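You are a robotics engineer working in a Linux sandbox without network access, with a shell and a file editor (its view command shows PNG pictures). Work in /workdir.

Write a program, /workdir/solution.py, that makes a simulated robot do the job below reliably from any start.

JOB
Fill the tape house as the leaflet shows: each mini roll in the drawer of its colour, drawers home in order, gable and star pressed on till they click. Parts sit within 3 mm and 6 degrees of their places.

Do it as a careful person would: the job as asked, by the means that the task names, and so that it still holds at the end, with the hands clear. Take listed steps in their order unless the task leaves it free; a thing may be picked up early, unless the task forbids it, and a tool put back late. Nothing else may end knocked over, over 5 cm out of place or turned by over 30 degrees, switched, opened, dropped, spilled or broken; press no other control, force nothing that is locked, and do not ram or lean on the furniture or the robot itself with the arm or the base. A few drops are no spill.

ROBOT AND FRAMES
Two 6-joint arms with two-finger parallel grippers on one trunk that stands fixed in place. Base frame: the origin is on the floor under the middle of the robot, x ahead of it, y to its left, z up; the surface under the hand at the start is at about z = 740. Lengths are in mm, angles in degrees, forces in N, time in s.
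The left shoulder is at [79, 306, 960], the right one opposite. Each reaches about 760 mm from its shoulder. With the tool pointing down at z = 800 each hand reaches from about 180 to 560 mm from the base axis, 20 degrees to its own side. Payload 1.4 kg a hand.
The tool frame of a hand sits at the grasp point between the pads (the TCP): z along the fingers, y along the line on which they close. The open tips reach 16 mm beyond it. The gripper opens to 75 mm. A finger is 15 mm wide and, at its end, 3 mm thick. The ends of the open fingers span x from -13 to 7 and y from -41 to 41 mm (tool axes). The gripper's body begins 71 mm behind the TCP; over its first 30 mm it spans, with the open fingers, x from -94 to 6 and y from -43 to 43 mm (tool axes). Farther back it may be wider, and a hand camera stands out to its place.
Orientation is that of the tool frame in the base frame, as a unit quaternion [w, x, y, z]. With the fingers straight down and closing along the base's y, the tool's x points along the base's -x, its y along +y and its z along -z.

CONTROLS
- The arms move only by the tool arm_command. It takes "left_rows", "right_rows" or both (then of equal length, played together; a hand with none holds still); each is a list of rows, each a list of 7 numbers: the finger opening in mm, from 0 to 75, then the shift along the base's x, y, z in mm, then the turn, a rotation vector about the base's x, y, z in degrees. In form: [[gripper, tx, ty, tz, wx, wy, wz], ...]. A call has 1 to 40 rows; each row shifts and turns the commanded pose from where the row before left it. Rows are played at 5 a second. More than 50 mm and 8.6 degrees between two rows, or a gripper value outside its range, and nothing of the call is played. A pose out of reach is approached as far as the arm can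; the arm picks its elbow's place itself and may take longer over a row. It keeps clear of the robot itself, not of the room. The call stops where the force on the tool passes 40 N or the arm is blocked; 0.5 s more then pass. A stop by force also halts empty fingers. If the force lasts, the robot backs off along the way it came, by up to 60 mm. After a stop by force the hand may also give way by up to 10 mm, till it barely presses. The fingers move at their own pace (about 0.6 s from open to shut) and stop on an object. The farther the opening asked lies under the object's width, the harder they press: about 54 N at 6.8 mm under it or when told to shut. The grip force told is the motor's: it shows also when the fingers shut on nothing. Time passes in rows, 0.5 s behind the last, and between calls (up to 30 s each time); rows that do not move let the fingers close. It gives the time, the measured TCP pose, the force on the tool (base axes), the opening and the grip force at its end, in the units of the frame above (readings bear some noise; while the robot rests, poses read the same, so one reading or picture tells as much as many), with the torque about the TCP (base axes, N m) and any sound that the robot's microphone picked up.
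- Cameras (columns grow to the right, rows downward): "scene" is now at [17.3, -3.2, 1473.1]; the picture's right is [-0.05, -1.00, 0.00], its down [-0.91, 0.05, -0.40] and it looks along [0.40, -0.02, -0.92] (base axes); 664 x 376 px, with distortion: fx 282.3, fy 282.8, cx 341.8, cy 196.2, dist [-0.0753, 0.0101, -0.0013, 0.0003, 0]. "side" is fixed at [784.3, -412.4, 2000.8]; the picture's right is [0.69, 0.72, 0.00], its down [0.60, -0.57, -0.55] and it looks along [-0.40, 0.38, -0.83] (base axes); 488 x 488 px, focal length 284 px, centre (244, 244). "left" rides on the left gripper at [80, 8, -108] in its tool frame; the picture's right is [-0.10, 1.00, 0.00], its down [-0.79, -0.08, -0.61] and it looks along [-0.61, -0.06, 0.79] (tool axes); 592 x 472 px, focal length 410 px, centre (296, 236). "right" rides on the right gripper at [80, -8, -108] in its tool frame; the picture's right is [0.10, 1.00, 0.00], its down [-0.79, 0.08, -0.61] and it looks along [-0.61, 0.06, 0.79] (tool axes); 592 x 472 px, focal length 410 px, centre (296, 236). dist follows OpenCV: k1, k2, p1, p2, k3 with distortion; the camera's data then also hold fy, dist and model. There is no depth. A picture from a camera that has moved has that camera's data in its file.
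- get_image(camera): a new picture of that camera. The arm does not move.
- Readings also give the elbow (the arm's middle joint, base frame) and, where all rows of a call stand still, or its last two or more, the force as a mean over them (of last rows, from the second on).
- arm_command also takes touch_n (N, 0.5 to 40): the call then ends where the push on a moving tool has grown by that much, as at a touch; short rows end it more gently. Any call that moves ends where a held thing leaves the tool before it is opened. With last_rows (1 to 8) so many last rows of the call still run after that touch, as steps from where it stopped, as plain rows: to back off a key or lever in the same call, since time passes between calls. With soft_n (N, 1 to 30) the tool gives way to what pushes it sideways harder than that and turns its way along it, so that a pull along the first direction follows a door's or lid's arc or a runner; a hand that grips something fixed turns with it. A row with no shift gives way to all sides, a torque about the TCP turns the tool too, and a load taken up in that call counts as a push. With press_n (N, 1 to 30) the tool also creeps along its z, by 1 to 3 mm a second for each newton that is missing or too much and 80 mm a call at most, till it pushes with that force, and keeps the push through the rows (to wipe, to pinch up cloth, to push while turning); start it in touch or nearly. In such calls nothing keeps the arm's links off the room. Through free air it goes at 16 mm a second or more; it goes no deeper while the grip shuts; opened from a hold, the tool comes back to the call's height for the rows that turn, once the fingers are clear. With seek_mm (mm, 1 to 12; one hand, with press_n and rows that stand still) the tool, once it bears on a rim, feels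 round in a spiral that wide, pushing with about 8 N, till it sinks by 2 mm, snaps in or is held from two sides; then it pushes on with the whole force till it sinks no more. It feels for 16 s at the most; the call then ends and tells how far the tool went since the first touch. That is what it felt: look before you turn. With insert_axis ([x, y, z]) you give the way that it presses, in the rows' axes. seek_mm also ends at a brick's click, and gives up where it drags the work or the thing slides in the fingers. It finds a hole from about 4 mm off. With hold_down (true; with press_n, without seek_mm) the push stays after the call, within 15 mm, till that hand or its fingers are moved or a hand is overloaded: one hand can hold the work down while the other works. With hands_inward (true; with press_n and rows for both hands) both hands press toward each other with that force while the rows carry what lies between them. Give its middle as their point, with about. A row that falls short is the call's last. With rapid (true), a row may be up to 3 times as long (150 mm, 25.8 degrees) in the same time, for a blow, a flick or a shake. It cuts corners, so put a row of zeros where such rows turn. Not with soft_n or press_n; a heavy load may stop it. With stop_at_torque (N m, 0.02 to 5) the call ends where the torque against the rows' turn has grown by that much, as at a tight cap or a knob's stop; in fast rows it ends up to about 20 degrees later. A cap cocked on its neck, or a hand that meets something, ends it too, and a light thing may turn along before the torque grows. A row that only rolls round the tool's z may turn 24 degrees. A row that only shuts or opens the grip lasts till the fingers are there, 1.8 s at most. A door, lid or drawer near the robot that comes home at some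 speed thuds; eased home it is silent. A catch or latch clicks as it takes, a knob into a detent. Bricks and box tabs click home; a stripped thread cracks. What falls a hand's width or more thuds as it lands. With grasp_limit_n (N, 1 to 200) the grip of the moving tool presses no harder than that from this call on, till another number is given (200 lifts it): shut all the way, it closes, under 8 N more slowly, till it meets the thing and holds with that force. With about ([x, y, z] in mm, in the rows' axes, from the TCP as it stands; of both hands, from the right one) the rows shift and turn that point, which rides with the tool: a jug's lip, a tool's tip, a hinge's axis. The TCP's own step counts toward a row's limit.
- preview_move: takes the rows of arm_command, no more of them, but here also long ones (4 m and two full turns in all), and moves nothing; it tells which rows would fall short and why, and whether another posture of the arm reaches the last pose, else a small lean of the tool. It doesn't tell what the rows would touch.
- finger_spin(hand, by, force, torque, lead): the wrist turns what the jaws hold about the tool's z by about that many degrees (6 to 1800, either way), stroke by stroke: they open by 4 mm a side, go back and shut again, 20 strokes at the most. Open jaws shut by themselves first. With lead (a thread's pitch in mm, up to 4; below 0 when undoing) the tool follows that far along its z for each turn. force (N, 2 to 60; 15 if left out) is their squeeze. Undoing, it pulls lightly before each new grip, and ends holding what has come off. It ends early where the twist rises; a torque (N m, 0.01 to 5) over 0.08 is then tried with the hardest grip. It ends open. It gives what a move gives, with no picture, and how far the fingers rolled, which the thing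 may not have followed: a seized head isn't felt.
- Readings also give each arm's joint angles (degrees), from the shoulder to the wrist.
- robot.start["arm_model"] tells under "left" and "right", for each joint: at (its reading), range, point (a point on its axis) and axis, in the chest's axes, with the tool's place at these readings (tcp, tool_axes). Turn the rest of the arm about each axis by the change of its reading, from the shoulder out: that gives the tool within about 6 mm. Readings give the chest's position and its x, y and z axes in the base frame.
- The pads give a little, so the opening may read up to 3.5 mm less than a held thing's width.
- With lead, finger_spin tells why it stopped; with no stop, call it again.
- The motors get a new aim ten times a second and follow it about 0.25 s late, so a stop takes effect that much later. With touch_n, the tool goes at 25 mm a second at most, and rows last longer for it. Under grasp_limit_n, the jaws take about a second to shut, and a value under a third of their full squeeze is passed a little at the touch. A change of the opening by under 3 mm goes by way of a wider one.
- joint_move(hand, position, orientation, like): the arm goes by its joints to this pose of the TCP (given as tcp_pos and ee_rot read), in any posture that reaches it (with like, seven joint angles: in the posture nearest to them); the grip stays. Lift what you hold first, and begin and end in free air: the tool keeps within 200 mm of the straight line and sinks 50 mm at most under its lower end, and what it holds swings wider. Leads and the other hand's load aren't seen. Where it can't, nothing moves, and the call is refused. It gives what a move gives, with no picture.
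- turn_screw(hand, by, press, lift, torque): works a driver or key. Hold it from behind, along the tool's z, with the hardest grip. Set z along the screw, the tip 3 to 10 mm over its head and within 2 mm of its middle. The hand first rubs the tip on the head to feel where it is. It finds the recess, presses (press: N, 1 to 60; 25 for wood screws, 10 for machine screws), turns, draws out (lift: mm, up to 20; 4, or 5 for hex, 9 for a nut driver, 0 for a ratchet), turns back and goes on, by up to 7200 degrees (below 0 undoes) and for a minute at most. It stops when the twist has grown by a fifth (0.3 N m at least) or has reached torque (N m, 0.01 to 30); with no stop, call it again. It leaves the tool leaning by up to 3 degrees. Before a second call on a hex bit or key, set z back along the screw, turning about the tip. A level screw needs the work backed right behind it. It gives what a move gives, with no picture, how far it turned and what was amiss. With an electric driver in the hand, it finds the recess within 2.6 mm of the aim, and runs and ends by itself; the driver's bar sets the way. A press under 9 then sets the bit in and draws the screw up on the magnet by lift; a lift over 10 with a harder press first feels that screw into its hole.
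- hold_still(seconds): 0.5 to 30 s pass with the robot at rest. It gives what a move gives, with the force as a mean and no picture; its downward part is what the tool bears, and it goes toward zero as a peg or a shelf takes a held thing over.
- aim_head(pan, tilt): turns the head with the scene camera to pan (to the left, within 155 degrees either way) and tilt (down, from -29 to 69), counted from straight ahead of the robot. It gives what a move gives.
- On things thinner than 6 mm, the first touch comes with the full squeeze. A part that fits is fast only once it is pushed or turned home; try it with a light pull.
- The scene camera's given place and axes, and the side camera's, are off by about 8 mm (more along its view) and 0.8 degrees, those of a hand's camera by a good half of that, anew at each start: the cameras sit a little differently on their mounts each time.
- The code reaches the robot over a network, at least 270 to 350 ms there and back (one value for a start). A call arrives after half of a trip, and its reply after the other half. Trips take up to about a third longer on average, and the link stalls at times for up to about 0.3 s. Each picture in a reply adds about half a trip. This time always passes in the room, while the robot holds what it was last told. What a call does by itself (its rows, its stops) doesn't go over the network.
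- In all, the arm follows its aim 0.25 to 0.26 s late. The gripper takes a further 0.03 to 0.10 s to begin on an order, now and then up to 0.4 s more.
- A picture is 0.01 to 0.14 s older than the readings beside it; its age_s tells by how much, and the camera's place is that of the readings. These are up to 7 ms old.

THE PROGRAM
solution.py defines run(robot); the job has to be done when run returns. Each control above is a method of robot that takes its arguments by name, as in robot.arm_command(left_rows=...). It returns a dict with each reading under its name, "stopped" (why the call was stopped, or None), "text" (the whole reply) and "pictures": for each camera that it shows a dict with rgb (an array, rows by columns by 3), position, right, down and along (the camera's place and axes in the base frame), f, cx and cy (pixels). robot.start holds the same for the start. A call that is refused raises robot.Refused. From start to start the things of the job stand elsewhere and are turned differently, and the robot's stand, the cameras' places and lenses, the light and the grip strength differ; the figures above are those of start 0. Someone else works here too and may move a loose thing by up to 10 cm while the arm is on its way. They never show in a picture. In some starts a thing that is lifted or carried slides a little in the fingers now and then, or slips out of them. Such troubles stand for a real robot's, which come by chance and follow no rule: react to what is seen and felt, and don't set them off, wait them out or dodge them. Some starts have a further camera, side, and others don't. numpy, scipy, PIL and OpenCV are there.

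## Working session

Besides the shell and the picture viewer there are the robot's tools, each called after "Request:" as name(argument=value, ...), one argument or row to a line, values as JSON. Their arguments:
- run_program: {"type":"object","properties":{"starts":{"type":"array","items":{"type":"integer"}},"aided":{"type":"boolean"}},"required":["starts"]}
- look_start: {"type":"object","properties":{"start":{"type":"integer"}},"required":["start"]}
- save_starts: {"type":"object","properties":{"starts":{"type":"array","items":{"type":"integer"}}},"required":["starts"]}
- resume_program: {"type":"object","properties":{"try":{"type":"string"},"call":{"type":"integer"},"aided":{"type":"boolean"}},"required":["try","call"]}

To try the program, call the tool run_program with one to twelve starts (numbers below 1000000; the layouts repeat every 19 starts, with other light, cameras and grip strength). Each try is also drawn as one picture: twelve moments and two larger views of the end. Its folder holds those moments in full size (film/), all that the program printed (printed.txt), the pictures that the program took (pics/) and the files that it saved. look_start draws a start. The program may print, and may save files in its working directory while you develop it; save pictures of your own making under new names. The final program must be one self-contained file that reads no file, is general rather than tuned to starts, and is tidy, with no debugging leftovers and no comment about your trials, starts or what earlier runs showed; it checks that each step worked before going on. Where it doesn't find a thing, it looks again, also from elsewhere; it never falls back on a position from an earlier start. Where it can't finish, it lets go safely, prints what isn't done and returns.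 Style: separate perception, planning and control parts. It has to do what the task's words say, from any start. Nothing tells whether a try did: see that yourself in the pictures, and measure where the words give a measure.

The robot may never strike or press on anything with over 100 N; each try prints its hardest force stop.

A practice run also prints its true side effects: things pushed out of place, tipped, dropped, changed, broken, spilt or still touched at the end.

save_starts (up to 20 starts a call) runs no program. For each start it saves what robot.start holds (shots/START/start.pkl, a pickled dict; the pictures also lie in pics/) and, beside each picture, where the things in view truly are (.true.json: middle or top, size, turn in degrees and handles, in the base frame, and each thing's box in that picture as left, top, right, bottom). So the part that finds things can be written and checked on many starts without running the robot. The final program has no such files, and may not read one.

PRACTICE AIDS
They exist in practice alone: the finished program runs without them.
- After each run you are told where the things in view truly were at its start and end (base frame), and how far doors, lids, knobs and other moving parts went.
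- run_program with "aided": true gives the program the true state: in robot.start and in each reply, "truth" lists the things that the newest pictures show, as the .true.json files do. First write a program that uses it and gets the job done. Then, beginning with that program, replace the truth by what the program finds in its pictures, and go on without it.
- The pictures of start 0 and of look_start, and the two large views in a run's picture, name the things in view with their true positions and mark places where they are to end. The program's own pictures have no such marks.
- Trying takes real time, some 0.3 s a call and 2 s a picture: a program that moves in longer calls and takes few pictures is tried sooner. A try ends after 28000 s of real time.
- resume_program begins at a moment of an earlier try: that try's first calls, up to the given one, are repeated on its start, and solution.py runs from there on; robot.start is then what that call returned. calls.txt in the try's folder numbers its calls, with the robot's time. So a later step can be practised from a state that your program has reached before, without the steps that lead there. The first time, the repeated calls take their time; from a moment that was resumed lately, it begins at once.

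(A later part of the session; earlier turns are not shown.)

```bash
cd /workdir/dev; ./e <<'E'
sub('64','ASKEW_PULL = 28.0','ASKEW_PULL = 34.0')
sub('64','grid((0, -35, 35, -65, 65), (20','grid((0, -18, 18, -40, 40), (20')
cut('64','def sweep(shape, start, goal):','def course(','''def partway(start, goals, shares):
    """Poses on the table that lie some share of the way from a start to goals."""
    x, y, z = (start[:3, 3] + np.multiply.outer(shares, goals[..., :3, 3] - start[:3, 3])).T
    return upright(x, y, z, yaw_of(start) + shares * wrap(yaw_of(goals) - yaw_of(start)))


def sweep(shape, start, goal):
    """The poses through which a shape slides."""
    length = gap(start, goal) + shape.bulk.radius * np.radians(abs(wrap(yaw_of(goal) - yaw_of(start))))
    return partway(start, goal, np.linspace(0, 1, int(length / 20) + 3))


''')
sub('64','''            totals = np.where(scores < now - least_gain, scores + (cost + strain(arm, goals @ grasp.seat)) / 3, np.inf)
''','''            strains = [strain(arm, partway(thing.pose @ grasp.displacement, goals, share) @ grasp.seat)
                       for share in (0.25, 0.5, 1.0)]
            totals = np.where(scores < now - least_gain, scores + (cost + np.max(strains, axis=0)) / 3, np.inf)
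''')
E
sh n4.sh
```

```text
0 H c38 w16 tilt54 tw27@6 -> [587. 253.] yaw17|pick gable (w16 tilt30)|H c47 w60 tilt45 -> [597. 203.] yaw2|H c13 w0 tilt30 -> [668. 208.] yaw2|pick right star (w46 tilt30)|2 !!0  []|
1 H c32 w16 tilt35 tw36@5 -> [561. 245.] yaw13|pick gable (w16 tilt20)|H c29 w0 tilt30 -> [615. 229.] yaw-2|pick right star (w46 tilt30)|2 !!0  []|
2 H c38 w16 tilt47 tw27@-12 -> [575. 200.] yaw14|pick gable (w16 tilt30)|H c36 w60 tilt25 -> [585. 200.] yaw-1|H c11 w0 tilt30 -> [655. 199.] yaw-1|pick right star (w46 tilt30)|2 !!0  []|
3 H c27 w16 tilt35 tw27@5 -> [548. 304.] yaw4|pick gable (w16 tilt20)|H c18 w0 tilt30 -> [618. 295.] yaw4|pick right star (w46 tilt30)|2 !!0  []|
4 !! there is no way to take the gable|!! there is no way to take the gable|0 !!2 TROUBLE there is no way to take the gable |
5 H c38 w16 tilt47 tw36@6 -> [579. 250.] yaw15|pick gable (w16 tilt20)|H c23 w0 tilt30 -> [662. 244.] yaw3|pick right star (w46 tilt48)|2 !!0  []|
6 H c205 w16 tilt54 tw-36@-46 -> [598. 376.] yaw-9|H c20 w16 tilt35 -> [531. 398.] yaw6|pick gable (w16 tilt20)|H c60 w60 tilt25 -> [638. 446.] yaw-24|H c35 w0 tilt52 -> [739. 401.] yaw-24|house c40 w56 tilt15 -> [416.  22.] yaw0|pick right star (w46 tilt30)|2 !!0  []|
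7 H c40 w16 tilt54 tw27@6 -> [559. 149.] yaw16|pick gable (w16 tilt20)|H c57 w60 tilt45 -> [639. 114.] yaw16|H c36 w0 tilt30 -> [657. 119.] yaw1|pick right star (w46 tilt30)|2 !!0  []|
8 H c34 w16 tilt47 tw27@6 -> [565. 266.] yaw16|pick gable (w16 tilt20)|H c22 w0 tilt30 -> [619. 256.] yaw0|pick right star (w46 tilt30)|2 !!0  []|
9 H c38 w16 tilt47 tw36@6 -> [576. 257.] yaw12|pick gable (w16 tilt20)|H c31 w0 tilt30 -> [630. 240.] yaw-3|pick right star (w46 tilt30)|2 !!0  []|
10 !! there is no way to take the gable|!! there is no way to take the gable|0 !!2 TROUBLE there is no way to take the gable |
11 H c40 w16 tilt47 tw36@6 -> [551. 213.] yaw15|pick gable (w16 tilt20)|H c61 w60 tilt25 -> [591. 213.] yaw15|H c39 w0 tilt30 -> [609. 215.] yaw-0|H c10 w0 tilt30 -> [659. 214.] yaw-0|pick right star (w46 tilt40)|2 !!0  []|
12 H c36 w16 tilt47 tw27@-12 -> [567. 225.] yaw6|pick gable (w16 tilt30)|H c38 w60 tilt25 -> [569. 260.] yaw6|H c16 w0 tilt30 -> [649. 268.] yaw6|pick right star (w46 tilt30)|2 !!0  []|
13 H c29 w16 tilt35 tw-27@13 -> [546. 382.] yaw3|pick gable (w16 tilt20)|H c27 w60 tilt0 -> [546. 382.] yaw3|H c15 w0 tilt30 -> [616. 389.] yaw3|pick right star (w46 tilt48)|2 !!0  []|
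14 H c37 w16 tilt47 tw27@-12 -> [564. 203.] yaw-0|pick gable (w16 tilt30)|H c27 w60 tilt0 -> [574. 253.] yaw-0|H c9 w0 tilt30 -> [644. 253.] yaw-0|pick right star (w46 tilt30)|2 !!0  []|
15 H c29 w16 tilt35 tw-27@-5 -> [512. 283.] yaw-12|pick gable (w16 tilt20)|H c16 w0 tilt30 -> [623. 277.] yaw-12|pick right star (w46 tilt30)|2 !!0  []|
16 H c22 w16 tilt35 tw-18@-5 -> [556. 362.] yaw2|pick gable (w16 tilt20)|H c15 w60 tilt0 -> [566. 412.] yaw2|H c10 w0 tilt30 -> [597. 413.] yaw2|pick right star (w46 tilt30)|2 !!0  []|
17 H c38 w16 tilt47 tw36@6 -> [565. 301.] yaw15|pick gable (w16 tilt30)|H c24 w0 tilt30 -> [620. 290.] yaw0|pick right star (w46 tilt30)|2 !!0  []|
18 H c38 w16 tilt54 tw18@46 -> [562. 273.] yaw27|pick gable (w16 tilt20)|H c35 w60 tilt25 -> [632. 238.] yaw27|!! there is no way to put the H back|!! there is no way to put the H back|1 !!2 TROUBLE there is no way to put the H back |
```

```bash
cd /workdir/dev; ./e <<'E'
sub('75','''    along_pads = to_step(inverse(arm.pose) @ thing.pose @ grasp.landing) * (1, 0, 1, 0, 1, 0)
''','')
sub('75','''    if grasp.askew:
''','''    along_pads = to_step(inverse(arm.pose) @ thing.pose @ grasp.landing) * (1, 0, 1, 0, 1, 0)
    if grasp.askew:
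''')
E
cat > n6.py <<'E'
import mock,types,numpy as np,sys
for L in map(int,sys.argv[1:]):
    G=mock.build(L,'e16.py');g=types.SimpleNamespace(**G)
    W=g.World();A=[g.Arm(None,h,W) for h in('left','right')];K=g.survey(W)
    for t in list(W.things):
        if t.shape in g.SMALL: W.remove(t)
    K[g.HOUSE].put_on_table(g.WORK_PLACE,g.sliding(1,1));H=K[g.HOLDER];a=A[0];sp=g.Space(W,a,W.family(H))
    co=g.course;n=[0]
    def course(t,m):
        p,T=co(t,m);n[0]+=1
        if n[0]%25==1: print(G['_short'](m),sp.room(T,75.),g.slack(a.solve(T)).round())
        return p,T
    G['course']=course
    print(g.plan_offering(W,K[g.GABLE],K[g.HOUSE]),n,W.rims)
E
python3 n6.py 4 10 | cut -c1-250
```

```text
None [0] {1: (np.float32(18.000002), np.float64(533.0), np.float64(-8.326672684688674e-17)), -1: (np.float32(15.0), np.float64(-639.0), np.float64(0.019999999999999907))}
None [0] {1: (np.float32(11.640472), np.float64(632.0), np.float64(-8.326672684688674e-17)), -1: (np.float32(15.0), np.float64(-533.0), np.float64(-8.326672684688674e-17))}
```

```bash
cd /workdir/dev; cat > n6.py <<'E'
import mock,types,numpy as np,sys
for L in map(int,sys.argv[1:]):
    G=mock.build(L,'e16.py');g=types.SimpleNamespace(**G)
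    W=g.World();A=[g.Arm(None,h,W) for h in('left','right')];K=g.survey(W)
    for t in list(W.things):
        if t.shape in g.SMALL: W.remove(t)
    K[g.HOUSE].put_on_table(g.WORK_PLACE,g.sliding(1,1));H=K[g.HOLDER];a=A[0];sp=g.Space(W,a,W.family(H))
    tk=G['takeable']
    def takeable(w,arm,p,gs,ig=()):
        r=tk(w,arm,p,gs,ig);print(arm.name,len(gs),len(r),[(round(c),round(g.yaw_of(x.displacement))) for c,x in r[:8]]);return r
    G['takeable']=takeable
    g.plan_offering(W,K[g.GABLE],K[g.HOUSE])
    gr=[x for x in g.GRASPS[g.FULL_HOLDER] if round(g.yaw_of(x.displacement))==-47][2]
    P=g.sweep(H.shape,H.pose,H.pose@gr.displacement);pts=g.carry(P,g.skin_of(W.family(H),H.pose))
    print({str(t):g.room_among(g.placed([t]),pts).round() for t in W.things},W.inside_rims(pts).min())
E
python3 n6.py 4 10 | cut -c1-450
```

```text
left 12 4 [(7, 0), (15, 0), (27, 0), (38, 0)]
right 12 3 [(15, 0), (27, 0), (38, 0)]
left 230 36 [(24, 0), (33, 0), (44, 0), (57, 0), (64, 0), (64, 0), (73, 0), (73, 0)]
right 230 0 []
{'house': array([40., 40., 40., 40., 40., 40., 40., 40., 40.]), 'leaflet': array([23., 40., 40., 40., 40., 40., 40., 40., 40.]), "gable's rest": array([-6., -7., -8., -8., -8., -8., -8., -8., -8.]), 'gable': array([-0., -8., -7., -7., -8., -7., -7., -8., -6.]), "star's block": array([40., 40., 40., 40., 40., 40., 40., 40., 40.]), 'star': array([40., 40., 40., 40., 40., 40., 40., 40., 40.])} 138.1439129094298
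left 12 4 [(7, 0), (15, 0), (27, 0), (38, 0)]
right 12 3 [(15, 0), (27, 0), (38, 0)]
left 250 26 [(24, 0), (33, 0), (44, 0), (57, 0), (64, 0), (73, 0), (73, 0), (84, 0)]
right 250 0 []
{"star's block": array([40., 40., 40., 40., 40., 40., 40., 40., 40.]), 'star': array([40., 40., 40., 40., 40., 40., 40., 40., 40.]), 'leaflet': array([23., 40., 40., 40., 40., 40., 40., 40., 40.]), "gable's rest": array([-6., -7., -8., -8., -8., -8., -8., -8., -8.]), 'gable': array([-0., -8., -7., -7., -8., -7., -7., -8., -6.]), 'house': array([40., 40., 40., 40., 40., 40., 40., 40., 40.])} 132.8022272046037
```

```bash
cd /workdir; wc -l dev/src/*
```

```text
    14 dev/src/00_head.py
   226 dev/src/10_geometry.py
   114 dev/src/20_shapes.py
   185 dev/src/30_kinematics.py
   324 dev/src/40_vision.py
   129 dev/src/45_estimate.py
   295 dev/src/50_world.py
   185 dev/src/60_routes.py
   325 dev/src/64_moves.py
   201 dev/src/66_steps.py
   184 dev/src/70_control.py
   329 dev/src/75_skills.py
    80 dev/src/80_survey.py
   170 dev/src/85_job.py
  2761 total
```

```bash
cd /workdir/dev; cat src/00_head* src/66_steps*
```

```text
"""Fill the tape house: rolls into drawers, drawers home in order, then the gable and the star."""

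import contextlib
import functools
import itertools
import math
from typing import NamedTuple

import cv2
import numpy as np
from scipy.spatial import ConvexHull
from scipy.spatial.transform import Rotation

cv2.setNumThreads(1)
# =============================================================================
# Planning: the steps of the job
# =============================================================================

WORK_ZONE = Shape([box((-205, 95), (-150, 150), (0, 30))], 50.0)
WORK_PLACE = upright(440.0, 20.0, TABLE, 0.0)


def astray(places):
    """How far poses of the house are from those at which both arms can work on it."""
    middles = (places @ shift(42.0))[..., :2, 3] - (WORK_PLACE @ shift(42.0))[:2, 3]
    return np.linalg.norm(middles * (1.0, 0.7), axis=-1) + 2.0 * np.abs(yaw_of(places))


def displacement(shape, places, home):
    """How far the corners of a shape are from where they would be at its home, at the most."""
    corners = box(*shape.bulk.bounds.T)
    return np.linalg.norm(carry(places, corners) - carry(home, corners), axis=-1).max(axis=-1)


def handy(world, house, thing):
    """Whether a small part could be taken with the house at its work place."""
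    grasps = GRASPS[thing.shape]
    for arm in world.arms:
        space = Space(world, arm, ignore=world.family(house))
        space.obstacles += [(HOUSE, shift(x) @ WORK_PLACE) for x in (0, 25)] * bool(thing.pose[0, 3] > 560)
        if np.isfinite(landing_costs(space, thing.pose @ np.array([grasp.seat for grasp in grasps]), grasps)).any():
            return True
    return False


def plan_house_slide(world, house):
    """A slide that brings the house nearer to its work place, or else one after which it can be gripped."""
    holds = list(itertools.product(world.arms, GRASPS[HOUSE]))
    choices = shoves(world, house, WORK_PLACE)
    return (plan_slide(world, house, [choice for choice in choices if choice[0].width], astray, 12.0)
            or plan_slide(world, house, choices, lambda places: awkwardness(places, holds), 3.0))


def plan_fetching(world, thing, ignore=()):
    """A way to draw a small part nearer by its hollow."""
    return plan_slide(world, thing, list(hooks(world, thing)), lambda places: remoteness(world, places), 10.0, ignore)


def plan_way(world, thing):
    """A large thing that bars the way to a small part, and the zone that it has to leave; or None."""
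    movable = [other for other in world.things if other.shape in (HOUSE, HOLDER, BLOCK)]
    for ignore in (*([other] for other in movable), movable):
        ignored = [member for other in ignore for member in world.family(other)]
        moves = [Move(cost, arm, grasp, thing.pose) for arm in world.arms
                 for cost, grasp in takeable(world, arm, thing.pose, GRASPS[thing.shape], ignored)]
        move = min(moves, key=lambda move: move.cost, default=None) or plan_fetching(world, thing, ignore)
        if move:
            way = swept(world, thing, move, 100.0)
            return max(ignore, key=lambda other: intrusion([way], other.shape, other.pose[None])[0]), way
    return None


def plan_clearing(world, thing, shunned):
    """A way to lift a small part to a free place outside the shunned shapes."""
    return plan_carry(world, thing, *free_places(world, thing, shunned))


def plan_setting_down(world, arm):
    """A free place for what an arm holds, or None."""
    goals, costs = free_places(world, arm.load, [])
    space = Space(world, arm, ignore=world.family(arm.load))
    costs += landing_costs(space, goals @ inverse(arm.load.place), [arm.grasp] * len(goals))
    return goals[costs.argmin()] if np.isfinite(costs).any() else None


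def insertion_cost(world, arm, house, drawer, side):
    cubby = CUBBIES[drawer.name]
    stages = np.array([entering(cubby, side, *stage) for stage in (BEFORE_CUBBY, *GLIDES[0], *GLIDES[1])])
    pushes = cubby @ shift(np.array([5.0, -45.0])) @ PUSHING_SEAT
    tools = house.pose @ np.vstack([stages @ STOWING_GRASP.seat, pushes, [cubby @ CHECKING_SEATS[arm.chain.side]]])
    room = Space(world, arm, ignore=world.family(house) + world.family(drawer)).room(tools, 60.0).min()
    return strain(arm, tools).max() + 3.0 * max(0.0, 8.0 - room) if room > 2.0 else np.inf


def plan_stowing(world, house, drawer):
    """The cost, the arm and the leading side for taking a drawer into its cubby."""
    options = []
    for arm in world.arms:
        for cost, _ in takeable(world, arm, drawer.pose, [STOWING_GRASP], world.family(drawer)):
            options += [(cost + insertion_cost(world, arm, house, drawer, side), arm, side) for side in (1, -1)]
    return min(options, key=lambda option: option[0], default=(np.inf, None, 0))


def at_station(house, drawer):
    return (np.abs((inverse(house.pose) @ drawer.pose)[:2, 3] - (-105, 0)) < (30, 70)).all()


def plan_station(world, house, drawer):
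    """A way to set a drawer down before the house, ready to be put in, or else turned toward that."""
    x, y, yaw = grid((-90, -105, -120), (-60, 0, 60), np.arange(-180, 180, 15))
    goals = house.pose @ upright(x, y, 0, yaw)
    others = placed(thing for thing in world.things if thing.root is not drawer)
    free = room_among(others, carry(goals, DRAWER.skin)) > 12
    taking = np.min([landing_costs(Space(world, arm, world.family(drawer)), goals @ STOWING_GRASP.seat,
                                   [STOWING_GRASP] * len(goals)) for arm in world.arms], axis=0)
    costs = np.minimum(2.0 * taking, 100.0) + np.abs(yaw) + np.abs(y) / 10 + (x + 120) / 3
    return plan_carry(world, drawer, goals[free], costs[free])


def over_rim(grip, yaw):
    """A roll's pose in a drawer's frame, at which the fingers that hold it stay just above the rim."""
    return ROLL_AIM @ upright(0, 0, 29.5 - carry(grip, HOOK_POINTS)[:, 2].min(), yaw)


def plan_drop(world, roll, drawer):
    """A way to carry a roll over a drawer, with the fingers' tips just above its rim."""
    moves, place = [], drawer.pose
    for arm in world.arms:
        space = Space(world, arm, ignore=[roll, drawer])
        space.obstacles.append((DRAWER, shift(z=-9.0) @ place))
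        yaws = np.arange(-180.0, 180.0, 20.0)
        for cost, grasp in takeable(world, arm, roll.pose, [g for g in GRASPS[ROLL] if g.cost <= tilt_cost(30)])[:8]:
            goals = place @ over_rim(grasp.seat, yaws)
            totals = cost + landing_costs(space, goals @ grasp.seat, [grasp] * len(goals))
            totals += np.abs(arm.solve(goals @ grasp.seat) - arm.solve(roll.pose @ grasp.seat))[:, 5] / 20
            moves.append(Move(totals.min(), arm, grasp, goals[totals.argmin()]))
    return min((move for move in moves if np.isfinite(move.cost)), key=lambda move: move.cost, default=None)


def plan_centring(world, drawer, offset):
    """The arm and the pose in a drawer's frame for spreading the fingers in the core of a roll that lies off its aim."""
    yaws, tilts = grid(np.arange(0.0, 360.0, 15.0), (12.0, 20.0, 28.0))
    seats = np.array([ROLL_AIM @ dipped(pointing(yaw, tilt), 19.5, 7.0)[0] for yaw, tilt in zip(yaws, tilts)])
    costs = 10.0 * np.abs(np.c_[np.cos(np.radians(yaws)), np.sin(np.radians(yaws))] @ offset) + np.abs(tilts - 20)
    options = []
    for arm in world.arms:
        space = Space(world, arm, ignore=world.family(drawer))
        totals = costs + landing_costs(space, drawer.pose @ seats, [Grasp(seat, 0.0, 20.0) for seat in seats])
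        totals += np.abs(arm.solve(drawer.pose @ seats) - arm.joints).max(axis=1) / 5
        options.append((totals.min(), arm, seats[totals.argmin()]))
    cost, arm, seat = min(options, key=lambda option: option[0])
    return (arm, seat) if np.isfinite(cost) else None


def mounting_seats(part):
    """Where a gable or a star may sit on its bearer; the star may face either way."""
    return np.array([GABLE_SEAT] if part.shape is GABLE else [STAR_SEAT, STAR_SEAT @ turn("z", 180.0)])


def plan_mounting(world, part, bearer):
    goals = bearer.pose @ mounting_seats(part)
    return plan_carry(world, part, goals, np.zeros(len(goals)))


def plan_offering(world, part, bearer):
    """A slide of the stand after which its part is easier to take with a grasp that can also mount it."""
    stand, holds = part.bearer, []
    for arm, goal in itertools.product(world.arms, bearer.pose @ mounting_seats(part)):
        holds += [(arm, grasp._replace(seat=part.place @ grasp.seat, cost=cost))
                  for cost, grasp in takeable(world, arm, goal, GRASPS[part.shape], [part])]

    def score(places):
        return awkwardness(places, holds) + displacement(stand.shape, places, stand.pose) / 20

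    return plan_slide(world, stand, shoves(world, stand, stand.pose), score, 3.0) if holds else None


def plan_making_room(world, house, part, bearer):
    """A slide of the house to where it does not bar the way to a part that is to be mounted on it."""
    goals, costs = shift(*grid((0, -25, -50), (0, -40, 40, -80, 80, 115))) @ house.pose, []
    for goal in goals:
        with house.supposed(goal):
            move = plan_mounting(world, part, bearer)
        costs.append(move.cost + gap(goal, house.pose) / 10 if move else 500.0)

    def score(places):
        return np.array(costs)[gap(places[:, None], goals).argmin(axis=1)]

    return plan_slide(world, house, [(grasp, goals) for grasp in GRASPS[HOUSE]], score, 20.0)


def out_of_place(places, home):
    """How far poses are from a home, as a share of what may pass."""
    return np.maximum(gap(places, home) / 28.0, np.abs(wrap(yaw_of(places) - yaw_of(home))) / 16.0)


def plan_return(world, stand, home):
    """A slide of a stand to its home, or to where a square push takes it there."""
    def score(places):
        x, y = (inverse(home) @ places)[:, :2, 3].T
        return np.maximum(x, -0.3 * x) + np.abs(y) + 2.0 * np.abs(wrap(yaw_of(places) - yaw_of(home)))

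    return plan_slide(world, stand, shoves(world, stand, home), score, 4.0)


def plan_witness(world, arm, target, busy):
    """A tool pose from which an arm sees a target from its front, clear of another hand's poses; or None."""
    yaws, tilts, ways = grid(np.arange(-60.0, 61.0, 15.0), (30.0, 40.0, 50.0), (220.0, 245.0, 270.0, 300.0))
    spots = carry(arm.mount, np.c_[np.zeros(len(ways)), -0.2 * ways, ways])
    tools = target @ pointing(yaws, tilts) @ shift(*-spots.T)
    space = Space(world, arm)
    space.obstacles += [part for tool in busy for part in hand_parts(tool, MAX_OPENING)]
    costs = strain(arm, tools) + np.abs(yaws + 25.0 * arm.chain.side) / 2 + np.abs(tilts - 42) / 2 + ways / 3
    costs[space.room(tools, MAX_OPENING) < 28] = np.inf
    return tools[costs.argmin()] if np.isfinite(costs).any() else None
```

```bash
cd /workdir/dev; cat src/64_moves*
```

```text
# =============================================================================
# Planning: how to take a thing, and where to carry or slide it
# =============================================================================

ASKEW_PULL = 34.0  # How far a hand draws back while it swivels a thing, to keep it off what stands behind.


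class Grasp(NamedTuple):
    """The tool's pose in a thing's frame. With no width, the fingers push or hook the thing, spread as given.

    They come down to where they would hold the thing if it were displaced; closing askew, they swivel it.
    """

    seat: np.ndarray
    width: float
    lift: float
    cost: float = 0.0
    displacement: np.ndarray = np.eye(4)
    spread: float = 0.0

    @property
    def landing(self):
        return shift(ASKEW_PULL * self.askew) @ self.displacement @ self.seat

    @property
    def askew(self):
        return self.displacement[0, 1] != 0

    @property
    def opening(self):
        return min(MAX_OPENING, self.width + (60.0 if self.askew else 20.0)) if self.width else self.spread


class Move(NamedTuple):
    cost: float
    arm: ArmModel
    grasp: Grasp
    goal: np.ndarray
    blockers: tuple = ()


def pinch(spot, depth, yaw, tilt):
    """The tool with its pads on a spot, and its tips past that spot by a depth."""
    return shift(*spot) @ pointing(yaw, tilt) @ shift(z=depth - 16.0)


def fingertip(spot, yaw, tilt, roll=0.0):
    """The tool with the front corner of its shut fingers on a spot."""
    return shift(*spot) @ pointing(yaw, tilt, roll) @ shift(-7.0, 0.0, -16.0)


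def tilt_cost(tilt):
    return tilt ** 2 / 60


def drawer_grasps():
    for tilt in (0, 15, 30, 40, 47):
        for yaw in (0, 180):
            for back in (0.0, 13.0)[:1 + (tilt > 30)]:
                seat = turn("z", yaw) @ pinch((-back, 0, 15 + tilt / 20), 9.0, 0, tilt)
                yield Grasp(seat, 48.0, 32.0, tilt_cost(tilt) + back)
            yield Grasp(pinch((-5.9, 0, 14 + tilt / 20), 8.0, yaw + 90, tilt), 59.8, 32.0, tilt_cost(tilt) + 12)


def full_holder_grasps():
    for y, tilt, yaw, twist in zip(*grid((0, -18, 18, -40, 40), (20, 35, 47, 54), (90, 270), (0, 18, 27, 36, 47))):
        spot = GABLE_IN_HOLDER @ shift(0, y, 52 - 0.6 * abs(y))
        yield Grasp(spot @ pinch((0, 0, 0), 8.0, yaw, tilt), 16.0, 40.0, tilt_cost(tilt) + abs(y) / 4 + 1.5 * twist,
                    shift(-ASKEW_PULL * (twist > 0)) @ spot @ turn("z", twist * np.sign(yaw - 180)) @ inverse(spot))


GRASPS = {
    FULL_HOLDER: list(full_holder_grasps()),
    ROLL: [Grasp(pinch((0, 0, 12.5 + tilt / 40), 4.0 + tilt / 30, yaw, tilt), 35.0, 22.0, tilt_cost(tilt))
           for tilt in (0, 15, 30, 40, 48) for yaw in range(0, 360, 20)],
    DRAWER: list(drawer_grasps()),
    HOUSE: [Grasp(pinch((28, y, 87), 12.0, yaw, tilt), 56.0, 32.0, tilt_cost(tilt) + abs(y) / 4)
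            for tilt in (0, 15, 30, 45) for yaw in (90, 270) for y in (0, -54, 54, -98, 98)],
    GABLE: [Grasp(pinch((0, 0, 52), 16.0, yaw, tilt), 16.0, 48.0, tilt_cost(tilt))
            for tilt in (0, 10, 20, 30, 40, 48) for yaw in (90, 270)],
    BLOCK: [Grasp(pinch((0, 0, 11 + tilt / 12), 6.0, yaw, tilt), 50.0 if yaw % 180 else 60.0, 24.0, tilt_cost(tilt))
            for tilt in (15, 30, 40, 47) for yaw in (0, 90, 180, 270)],
    HOLDER: [Grasp(pinch((0, y, 11 + tilt / 15), 6.0, yaw, tilt), 60.0, 24.0, tilt_cost(tilt) + abs(y) / 8)
             for tilt in (0, 25, 45) for yaw in (90, 270) for y in (0, -100, 100)],
    STAR: [*(Grasp(pinch((0, 0, 36), 12.0, yaw, tilt), 12.0, 45.0, tilt_cost(tilt))
             for tilt in (0, 15, 30, 40, 48) for yaw in (90, 270)),
           *(Grasp(pinch((0, 0, 40.4), 10.0, yaw, tilt), 45.6, 40.0, tilt_cost(tilt))
             for tilt in (0, 15, 30, 40, 48) for yaw in (0, 180))]}
STOWING_GRASP = Grasp(pinch((-21, 0, 16), 8.0, 0, 33), 48.0, 32.0)
PUSHING_SEAT, PUSHING_OPENING = fingertip((-32.7, 0, 0.3), 0, 48), 26.0
CHECKING_SEATS = {side: shift(-78.0, 20.0 * side, 48.0) @ pointing(-20.0 * side, 20.0) for side in (1, -1)}
# Stages of a drawer's way into its cubby: depth, slant (1 is the full one), and room from the wall and the floor.
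BEFORE_CUBBY, POISED, NOSED_IN = (-18.0, 1.0, 4.5, 4.5), (-5.0, 1.0, 4.5, 4.0), (5.0, 1.0, 4.5, 4.0)
GLIDES = (((9.0, 0.85, -2.0, -1.0), (16.0, 0.35, -1.0, -0.5)), ((22.0, 0.1, 0.0, 0.0), (30.0, 0.0, 0.75, 0.5)))
ENTRY_YAW, ENTRY_PITCH = 8.5, 14.0
# A roll is set down a little behind its drawer's middle, as it lags when the drawer is pushed home.
ROLL_AIM = shift(1.5)
# The hollows of small parts: the height of the rim, the radius, and how deep a fingertip may go in.
CUPS = {ROLL: (15.0, 10.85, (7.0, 5.5, 4.0)), DRAWER: (26.0, 21.0, (12.0, 9.0, 6.0))}


def entering(cubby, side, depth, slant, wall, floor):
    """A drawer's pose in the house's frame, with its nose up and turned away from the wall on one side."""
    mouth = cubby @ shift(-24.3, side * (24.75 - wall), floor)
    return mouth @ turn("z", -ENTRY_YAW * side * slant) @ turn("y", -ENTRY_PITCH * slant) @ shift(depth - 24, -24 * side)


def strain(arm, tools):
    """A cost that grows as the joints near their limits."""
    left = slack(arm.solve(tools))
    return np.where(left > 2.0, 2.0 * (20.0 - left).clip(0), np.inf)


def landing_costs(space, tools, grasps):
    """What it costs to come down from above to each tool pose; infinite where the hand has no room."""
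    lifts, openings = np.array([(grasp.lift, grasp.opening) for grasp in grasps]).T
    costs = strain(space.arm, tools) + 40.0 * space.blind(tools)
    for share in (0.0, 0.5, 1.0):
        able = np.isfinite(costs)
        room = space.room(shift(z=share * lifts[able]) @ tools[able], openings[able])
        costs[able] += np.where(room > 2.0, 3.0 * (7.0 - room).clip(0), np.inf)
    return costs


def takeable(world, arm, place, grasps, ignore=()):
    """The grasps that an arm can take on a thing at some place, with their costs, the cheapest first."""
    if not grasps:
        return []
    costs = landing_costs(Space(world, arm, ignore), place @ np.array([grasp.landing for grasp in grasps]), grasps)
    return sorted(((cost + grasp.cost, grasp) for cost, grasp in zip(costs, grasps) if np.isfinite(cost)),
                  key=lambda option: option[0])


def graspable(world, thing):
    return any(takeable(world, arm, thing.pose, GRASPS[thing.shape]) for arm in world.arms)


def plan_carry(world, thing, goals, costs, grasps=None):
    """The cheapest way to lift a thing to one of the goals, or None."""
    moves = []
    for arm in world.arms:
        space = Space(world, arm, ignore=world.family(thing))
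        for cost, grasp in takeable(world, arm, thing.pose, grasps or GRASPS[thing.shape])[:12]:
            best = np.argsort(costs + strain(arm, goals @ grasp.seat))[:12]
            totals = cost + costs[best] + landing_costs(space, goals[best] @ grasp.seat, [grasp] * len(best))
            moves.append(Move(totals.min(), arm, grasp, goals[best[totals.argmin()]]))
    return min((move for move in moves if np.isfinite(move.cost)), key=lambda move: move.cost, default=None)


def free_places(world, thing, shunned):
    """Poses in easy reach where a small thing would stand well clear of the others, with their costs."""
    spots = shift(*grid(np.arange(275.0, 600.0, 25.0), np.arange(-650.0, 651.0, 25.0), [TABLE]))
    reach = np.min([gap(spots, pose(arm.chain.shoulder)) for arm in world.arms], axis=0)
    spots = spots[(reach < 520) & (reach > 230) & (world.inside_rims(spots[:, :3, 3]) > 110)]
    others = placed(other for other in world.things if other.root is other and other is not thing)
    rim = carry(spots, prism([*circle(thing.shape.bulk.radius, 12), (0, 0)], 2, [8.0]))
    room = np.minimum(room_among(others, rim), room_among(shunned, rim) + 10)
    costs = gap(spots, thing.pose) / 6 + 2.0 * (28.0 - room).clip(0)
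    best = [k for k in np.argsort(costs) if room[k] > 10][:24]
    yaws = np.arange(-180.0, 180.0, 30.0)
    return (spots[best, None] @ turn("z", yaws)).reshape(-1, 4, 4), np.add.outer(costs[best], np.abs(yaws) / 12).ravel()


def partway(start, goals, shares):
    """Poses on the table that lie some share of the way from a start to goals."""
    x, y, z = (start[:3, 3] + np.multiply.outer(shares, goals[..., :3, 3] - start[:3, 3])).T
    return upright(x, y, z, yaw_of(start) + shares * wrap(yaw_of(goals) - yaw_of(start)))


def sweep(shape, start, goal):
    """The poses through which a shape slides."""
    length = gap(start, goal) + shape.bulk.radius * np.radians(abs(wrap(yaw_of(goal) - yaw_of(start))))
    return partway(start, goal, np.linspace(0, 1, int(length / 20) + 3))


def course(thing, move):
    """The poses through which a thing slides in a move, and those of the tool."""
    gripped = thing.pose @ move.grasp.displacement
    poses = sweep(thing.shape, gripped, move.goal)
    return np.vstack([sweep(thing.shape, thing.pose, gripped), poses]), poses @ move.grasp.seat


def plan_slide(world, thing, choices, score, least_gain, ignore=()):
    """The slide over the table that lowers a score most, or None. Choices are grasps, each with its goals.

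    Small parts that can be lifted away do not bar a slide; they are listed as its blockers.
    """
    family = world.family(thing)
    loose = [other for other in world.things if other.root is other and other.shape in SMALL and other is not thing
             and gap(other.pose, thing.pose) < 400 and graspable(world, other)]
    ignored = [member for other in (*loose, *ignore) for member in world.family(other)]
    fixed = placed(other for other in world.things if other not in ignored + family)
    skin, now = skin_of(family, thing.pose), score(thing.pose[None])[0]
    needed = min(6.0, room_among(fixed, carry(thing.pose[None], skin))[0] - 1.0)

    @functools.cache
    def clear_between(*ends):
        points = carry(sweep(thing.shape, *(np.frombuffer(end).reshape(4, 4) for end in ends)), skin)
        return room_among(fixed, points).min() > needed and world.inside_rims(points).min() > 0

    def fits(start, goal):
        return clear_between(start.tobytes(), goal.tobytes())

    goals_of = {id(grasp): goals for grasp, goals in choices}
    grasps = [grasp for grasp, _ in choices if fits(thing.pose, thing.pose @ grasp.displacement)]
    options, scores_of = [], {}
    for arm in world.arms:
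        for cost, grasp in takeable(world, arm, thing.pose, grasps, ignored + family * (thing.shape in SMALL))[:20]:
            goals = goals_of[id(grasp)]
            if id(goals) not in scores_of:
                scores_of[id(goals)] = score(goals)
            scores = scores_of[id(goals)]
            strains = [strain(arm, partway(thing.pose @ grasp.displacement, goals, share) @ grasp.seat)
                       for share in (0.25, 0.5, 1.0)]
            totals = np.where(scores < now - least_gain, scores + (cost + np.max(strains, axis=0)) / 3, np.inf)
            options += [Move(total, arm, grasp, goal) for total, goal in zip(totals, goals) if np.isfinite(total)]
    moves, place = [], thing.pose
    options.sort(key=lambda move: move.cost)
    for move in itertools.islice((move for move in options if fits(place @ move.grasp.displacement, move.goal)), 150):
        poses, tools = course(thing, move)
        tools = np.vstack([tools, shift(z=move.grasp.lift) @ tools[-1:]])
        space = Space(world, move.arm, ignored + family)
        if space.room(tools, move.grasp.opening).min() > 2.0 and np.ptp(np.diff(move.arm.solve(tools), axis=0)) < 90:
            hand = space.balls(tools, move.arm.solve(tools), np.full(len(tools), move.grasp.opening))
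            blockers = tuple(other for other in loose if room_among(placed([other]), *hand).min() < 4
                             or room_among([(thing.shape, p) for p in poses], skin_of([other], np.eye(4))[None]) < 7)
            moves.append(move._replace(cost=move.cost + 25.0 * len(blockers), blockers=blockers))
        if len(moves) > 10:
            break
    return min(moves, key=lambda move: move.cost, default=None)


def hooks(world, thing):
    """Ways to put the shut fingers into a roll or a drawer, each with the goals that it may be drawn to."""
    rim, radius, depths = CUPS[thing.shape]
    shoulder = min((arm.chain.shoulder for arm in world.arms), key=lambda spot: gap(pose(spot), thing.pose))
    outward = upright(*thing.pose[:3, 3], np.degrees(np.arctan2(*(thing.pose[:2, 3] - shoulder[:2])[::-1])))
    angles, ways = grid(np.arange(0.0, 360.0, 15.0), (25.0, 45.0, 70.0, 100.0, 140.0, 190.0))
    goals = shift(ways * np.cos(np.radians(angles)), ways * np.sin(np.radians(angles))) @ thing.pose
    for yaw, tilt, roll in zip(*grid((-25, 0, 25), (20, 35, 45, 50, 55, 60), (0, -40, 40, -75, 75, -100, 100))):
        for rank, depth in enumerate(depths):
            tool, size = dipped(pointing(yaw, tilt, roll), rim, depth)
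            spare = radius - size
            if spare > 0.5:
                cost = tilt_cost(tilt) + abs(roll) / 8 + 5.0 * max(0.0, 3 - spare) + 10.0 * rank
                yield Grasp(inverse(thing.pose) @ outward @ shift(-max(0.0, spare - 2)) @ tool, 0.0, 20.0, cost), goals


def dipped(tool, rim, depth):
    """A turned tool with its shut fingers sunk below the middle of a rim, and the radius that they take up there."""
    points = carry(tool, HOOK_POINTS)
    sunk = points[points[:, 2] < points[:, 2].min() + depth]
    middle = (sunk.min(axis=0) + sunk.max(axis=0)) / 2
    return pose((0, 0, rim - depth / 2) - middle) @ tool, np.linalg.norm((sunk - middle)[:, :2], axis=1).max()


HOOK_POINTS = np.vstack([finger.bulk.surface(1.5) for finger in FINGERS.values()])
HOOK_POINTS = HOOK_POINTS[HOOK_POINTS[:, 2] > -12]


def remoteness(world, places):
    """How hard a small part is to get at: its distance from the nearer shoulder, and more behind a large thing."""
    ways = np.array([arm.chain.shoulder for arm in world.arms])[:, None] * (1, 1, 0) - places[:, :3, 3] * (1, 1, 0)
    way = ways[np.linalg.norm(ways, axis=2).argmin(axis=0), np.arange(len(places))]
    reach = np.linalg.norm(way, axis=1)
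    line = places[:, None, :3, 3] + (way / reach[:, None])[:, None] * np.arange(30, 150, 15)[:, None]
    large = placed(thing for thing in world.things if thing.shape not in SMALL)
    hidden = (36.0 - room_among(large, line + (0, 0, 8))).clip(0, 60)
    return np.maximum(reach, 560 + reach / 20) + 2.0 * hidden


def awkwardness(places, holds):
    """How hard a thing is to take at these places, by the best of some holds (arms, each with a grasp)."""
    return np.min([grasp.cost / 3 + 3.0 * (15.0 - slack(arm.solve(places @ grasp.seat))).clip(0)
                   for arm, grasp in holds], axis=0)


def pushes(thing):
    """Ways to push a long thing, each with its goals: square between the spread fingers, or swung by one end."""
    front, back = thing.shape.bulk.bounds[:, 0]
    ways, turns = grid(np.arange(10.0, 200.0, 10.0), (0.0, 0.15, -0.15, 0.3, -0.3))
    ahead = upright(ways * np.cos(np.radians(ways * turns / 2)), ways * np.sin(np.radians(ways * turns / 2)), 0, ways * turns)
    for face, end in zip(*grid((0, 180), (0, 1, -1))):
        middle = shift((front + back) / 2) @ turn("z", face)
        swung = shift(y=-end * 70.0) @ turn("z", -end * np.arange(10.0, 66.0, 5.0)) @ shift(y=end * 70.0)
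        goals = thing.pose @ middle @ (swung if end else ahead) @ inverse(middle)
        for yaw, tilt in zip(*grid((-35, 0, 35) if end else [0], (30, 38, 46, 52, 57))):
            seat = middle @ fingertip(((front - back) / 2 - 15.0 * math.cos(math.radians(tilt)) + 3.0, end * 100, 4.0), yaw, tilt)
            yield Grasp(seat, 0.0, 30.0, 40.0 * abs(end) + tilt_cost(tilt) + abs(yaw) / 2,
                        middle @ shift(-11.0) @ inverse(middle), 0.0 if end else MAX_OPENING), goals


def shoves(world, thing, home):
    """All ways to slide a large thing, with goals around its place and around a home."""
    x, y, yaw = grid((0, -40, -80, -140, 40, 80, 140), (0, -50, 50, -110, 110), np.arange(-90, 91, 15))
    goals = shift(x, y) @ thing.pose @ turn("z", yaw)
    x, y, yaw = grid((0, -30, -70, -110, -150, 30, 70, 120), (0, -35, 35, -90, 90), np.arange(-180, 180, 15))
    middle = shift(thing.shape.bulk.centre[0])
    goals = np.vstack([goals, shift(x, y) @ home @ middle @ turn("z", yaw) @ inverse(middle)])
    goals = goals[np.abs(wrap(yaw_of(goals) - yaw_of(thing.pose))) < 130]
    grasps = GRASPS.get(world.sought_as(thing)) or GRASPS[thing.shape]
    return [(grasp, goals) for grasp in grasps] + ([] if thing.shape is BLOCK else list(pushes(thing)))


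def zone(points, height):
    """The patch of the table that lies under those of some points that are lower than a height, as an obstacle."""
    spots = points[points[..., 2] < TABLE + height][:, :2]
    spots = (spots[:, None] + circle(10.0, 6)).reshape(-1, 2).round(-1)
    return Shape([prism(spots[ConvexHull(spots).vertices], 2, (-200, 200))], 1000.0), shift(z=TABLE)


def swept(world, thing, move, height):
    """The zone through which a thing and the hand pass in a slide."""
    poses, tools = course(thing, move)
    hand, radii = Space(world, move.arm).balls(tools, move.arm.solve(tools), np.full(len(tools), move.grasp.opening))
    hand[..., 2] -= radii
    return zone(np.vstack([*hand, *carry(poses, thing.shape.skin)]), height)


def intrusion(zones, shape, places):
    """How deep a shape at each of these places lies in some zones."""
    points = carry(places, shape.skin[::5])
    depths = [(8.0 - area.bulk.distance(carry(inverse(place), points.reshape(-1, 3)))).clip(0) for area, place in zones]
    depths = np.sum(depths, axis=0).reshape(len(places), -1)
    return depths.max(axis=1) + 2.0 * depths.mean(axis=1)
```

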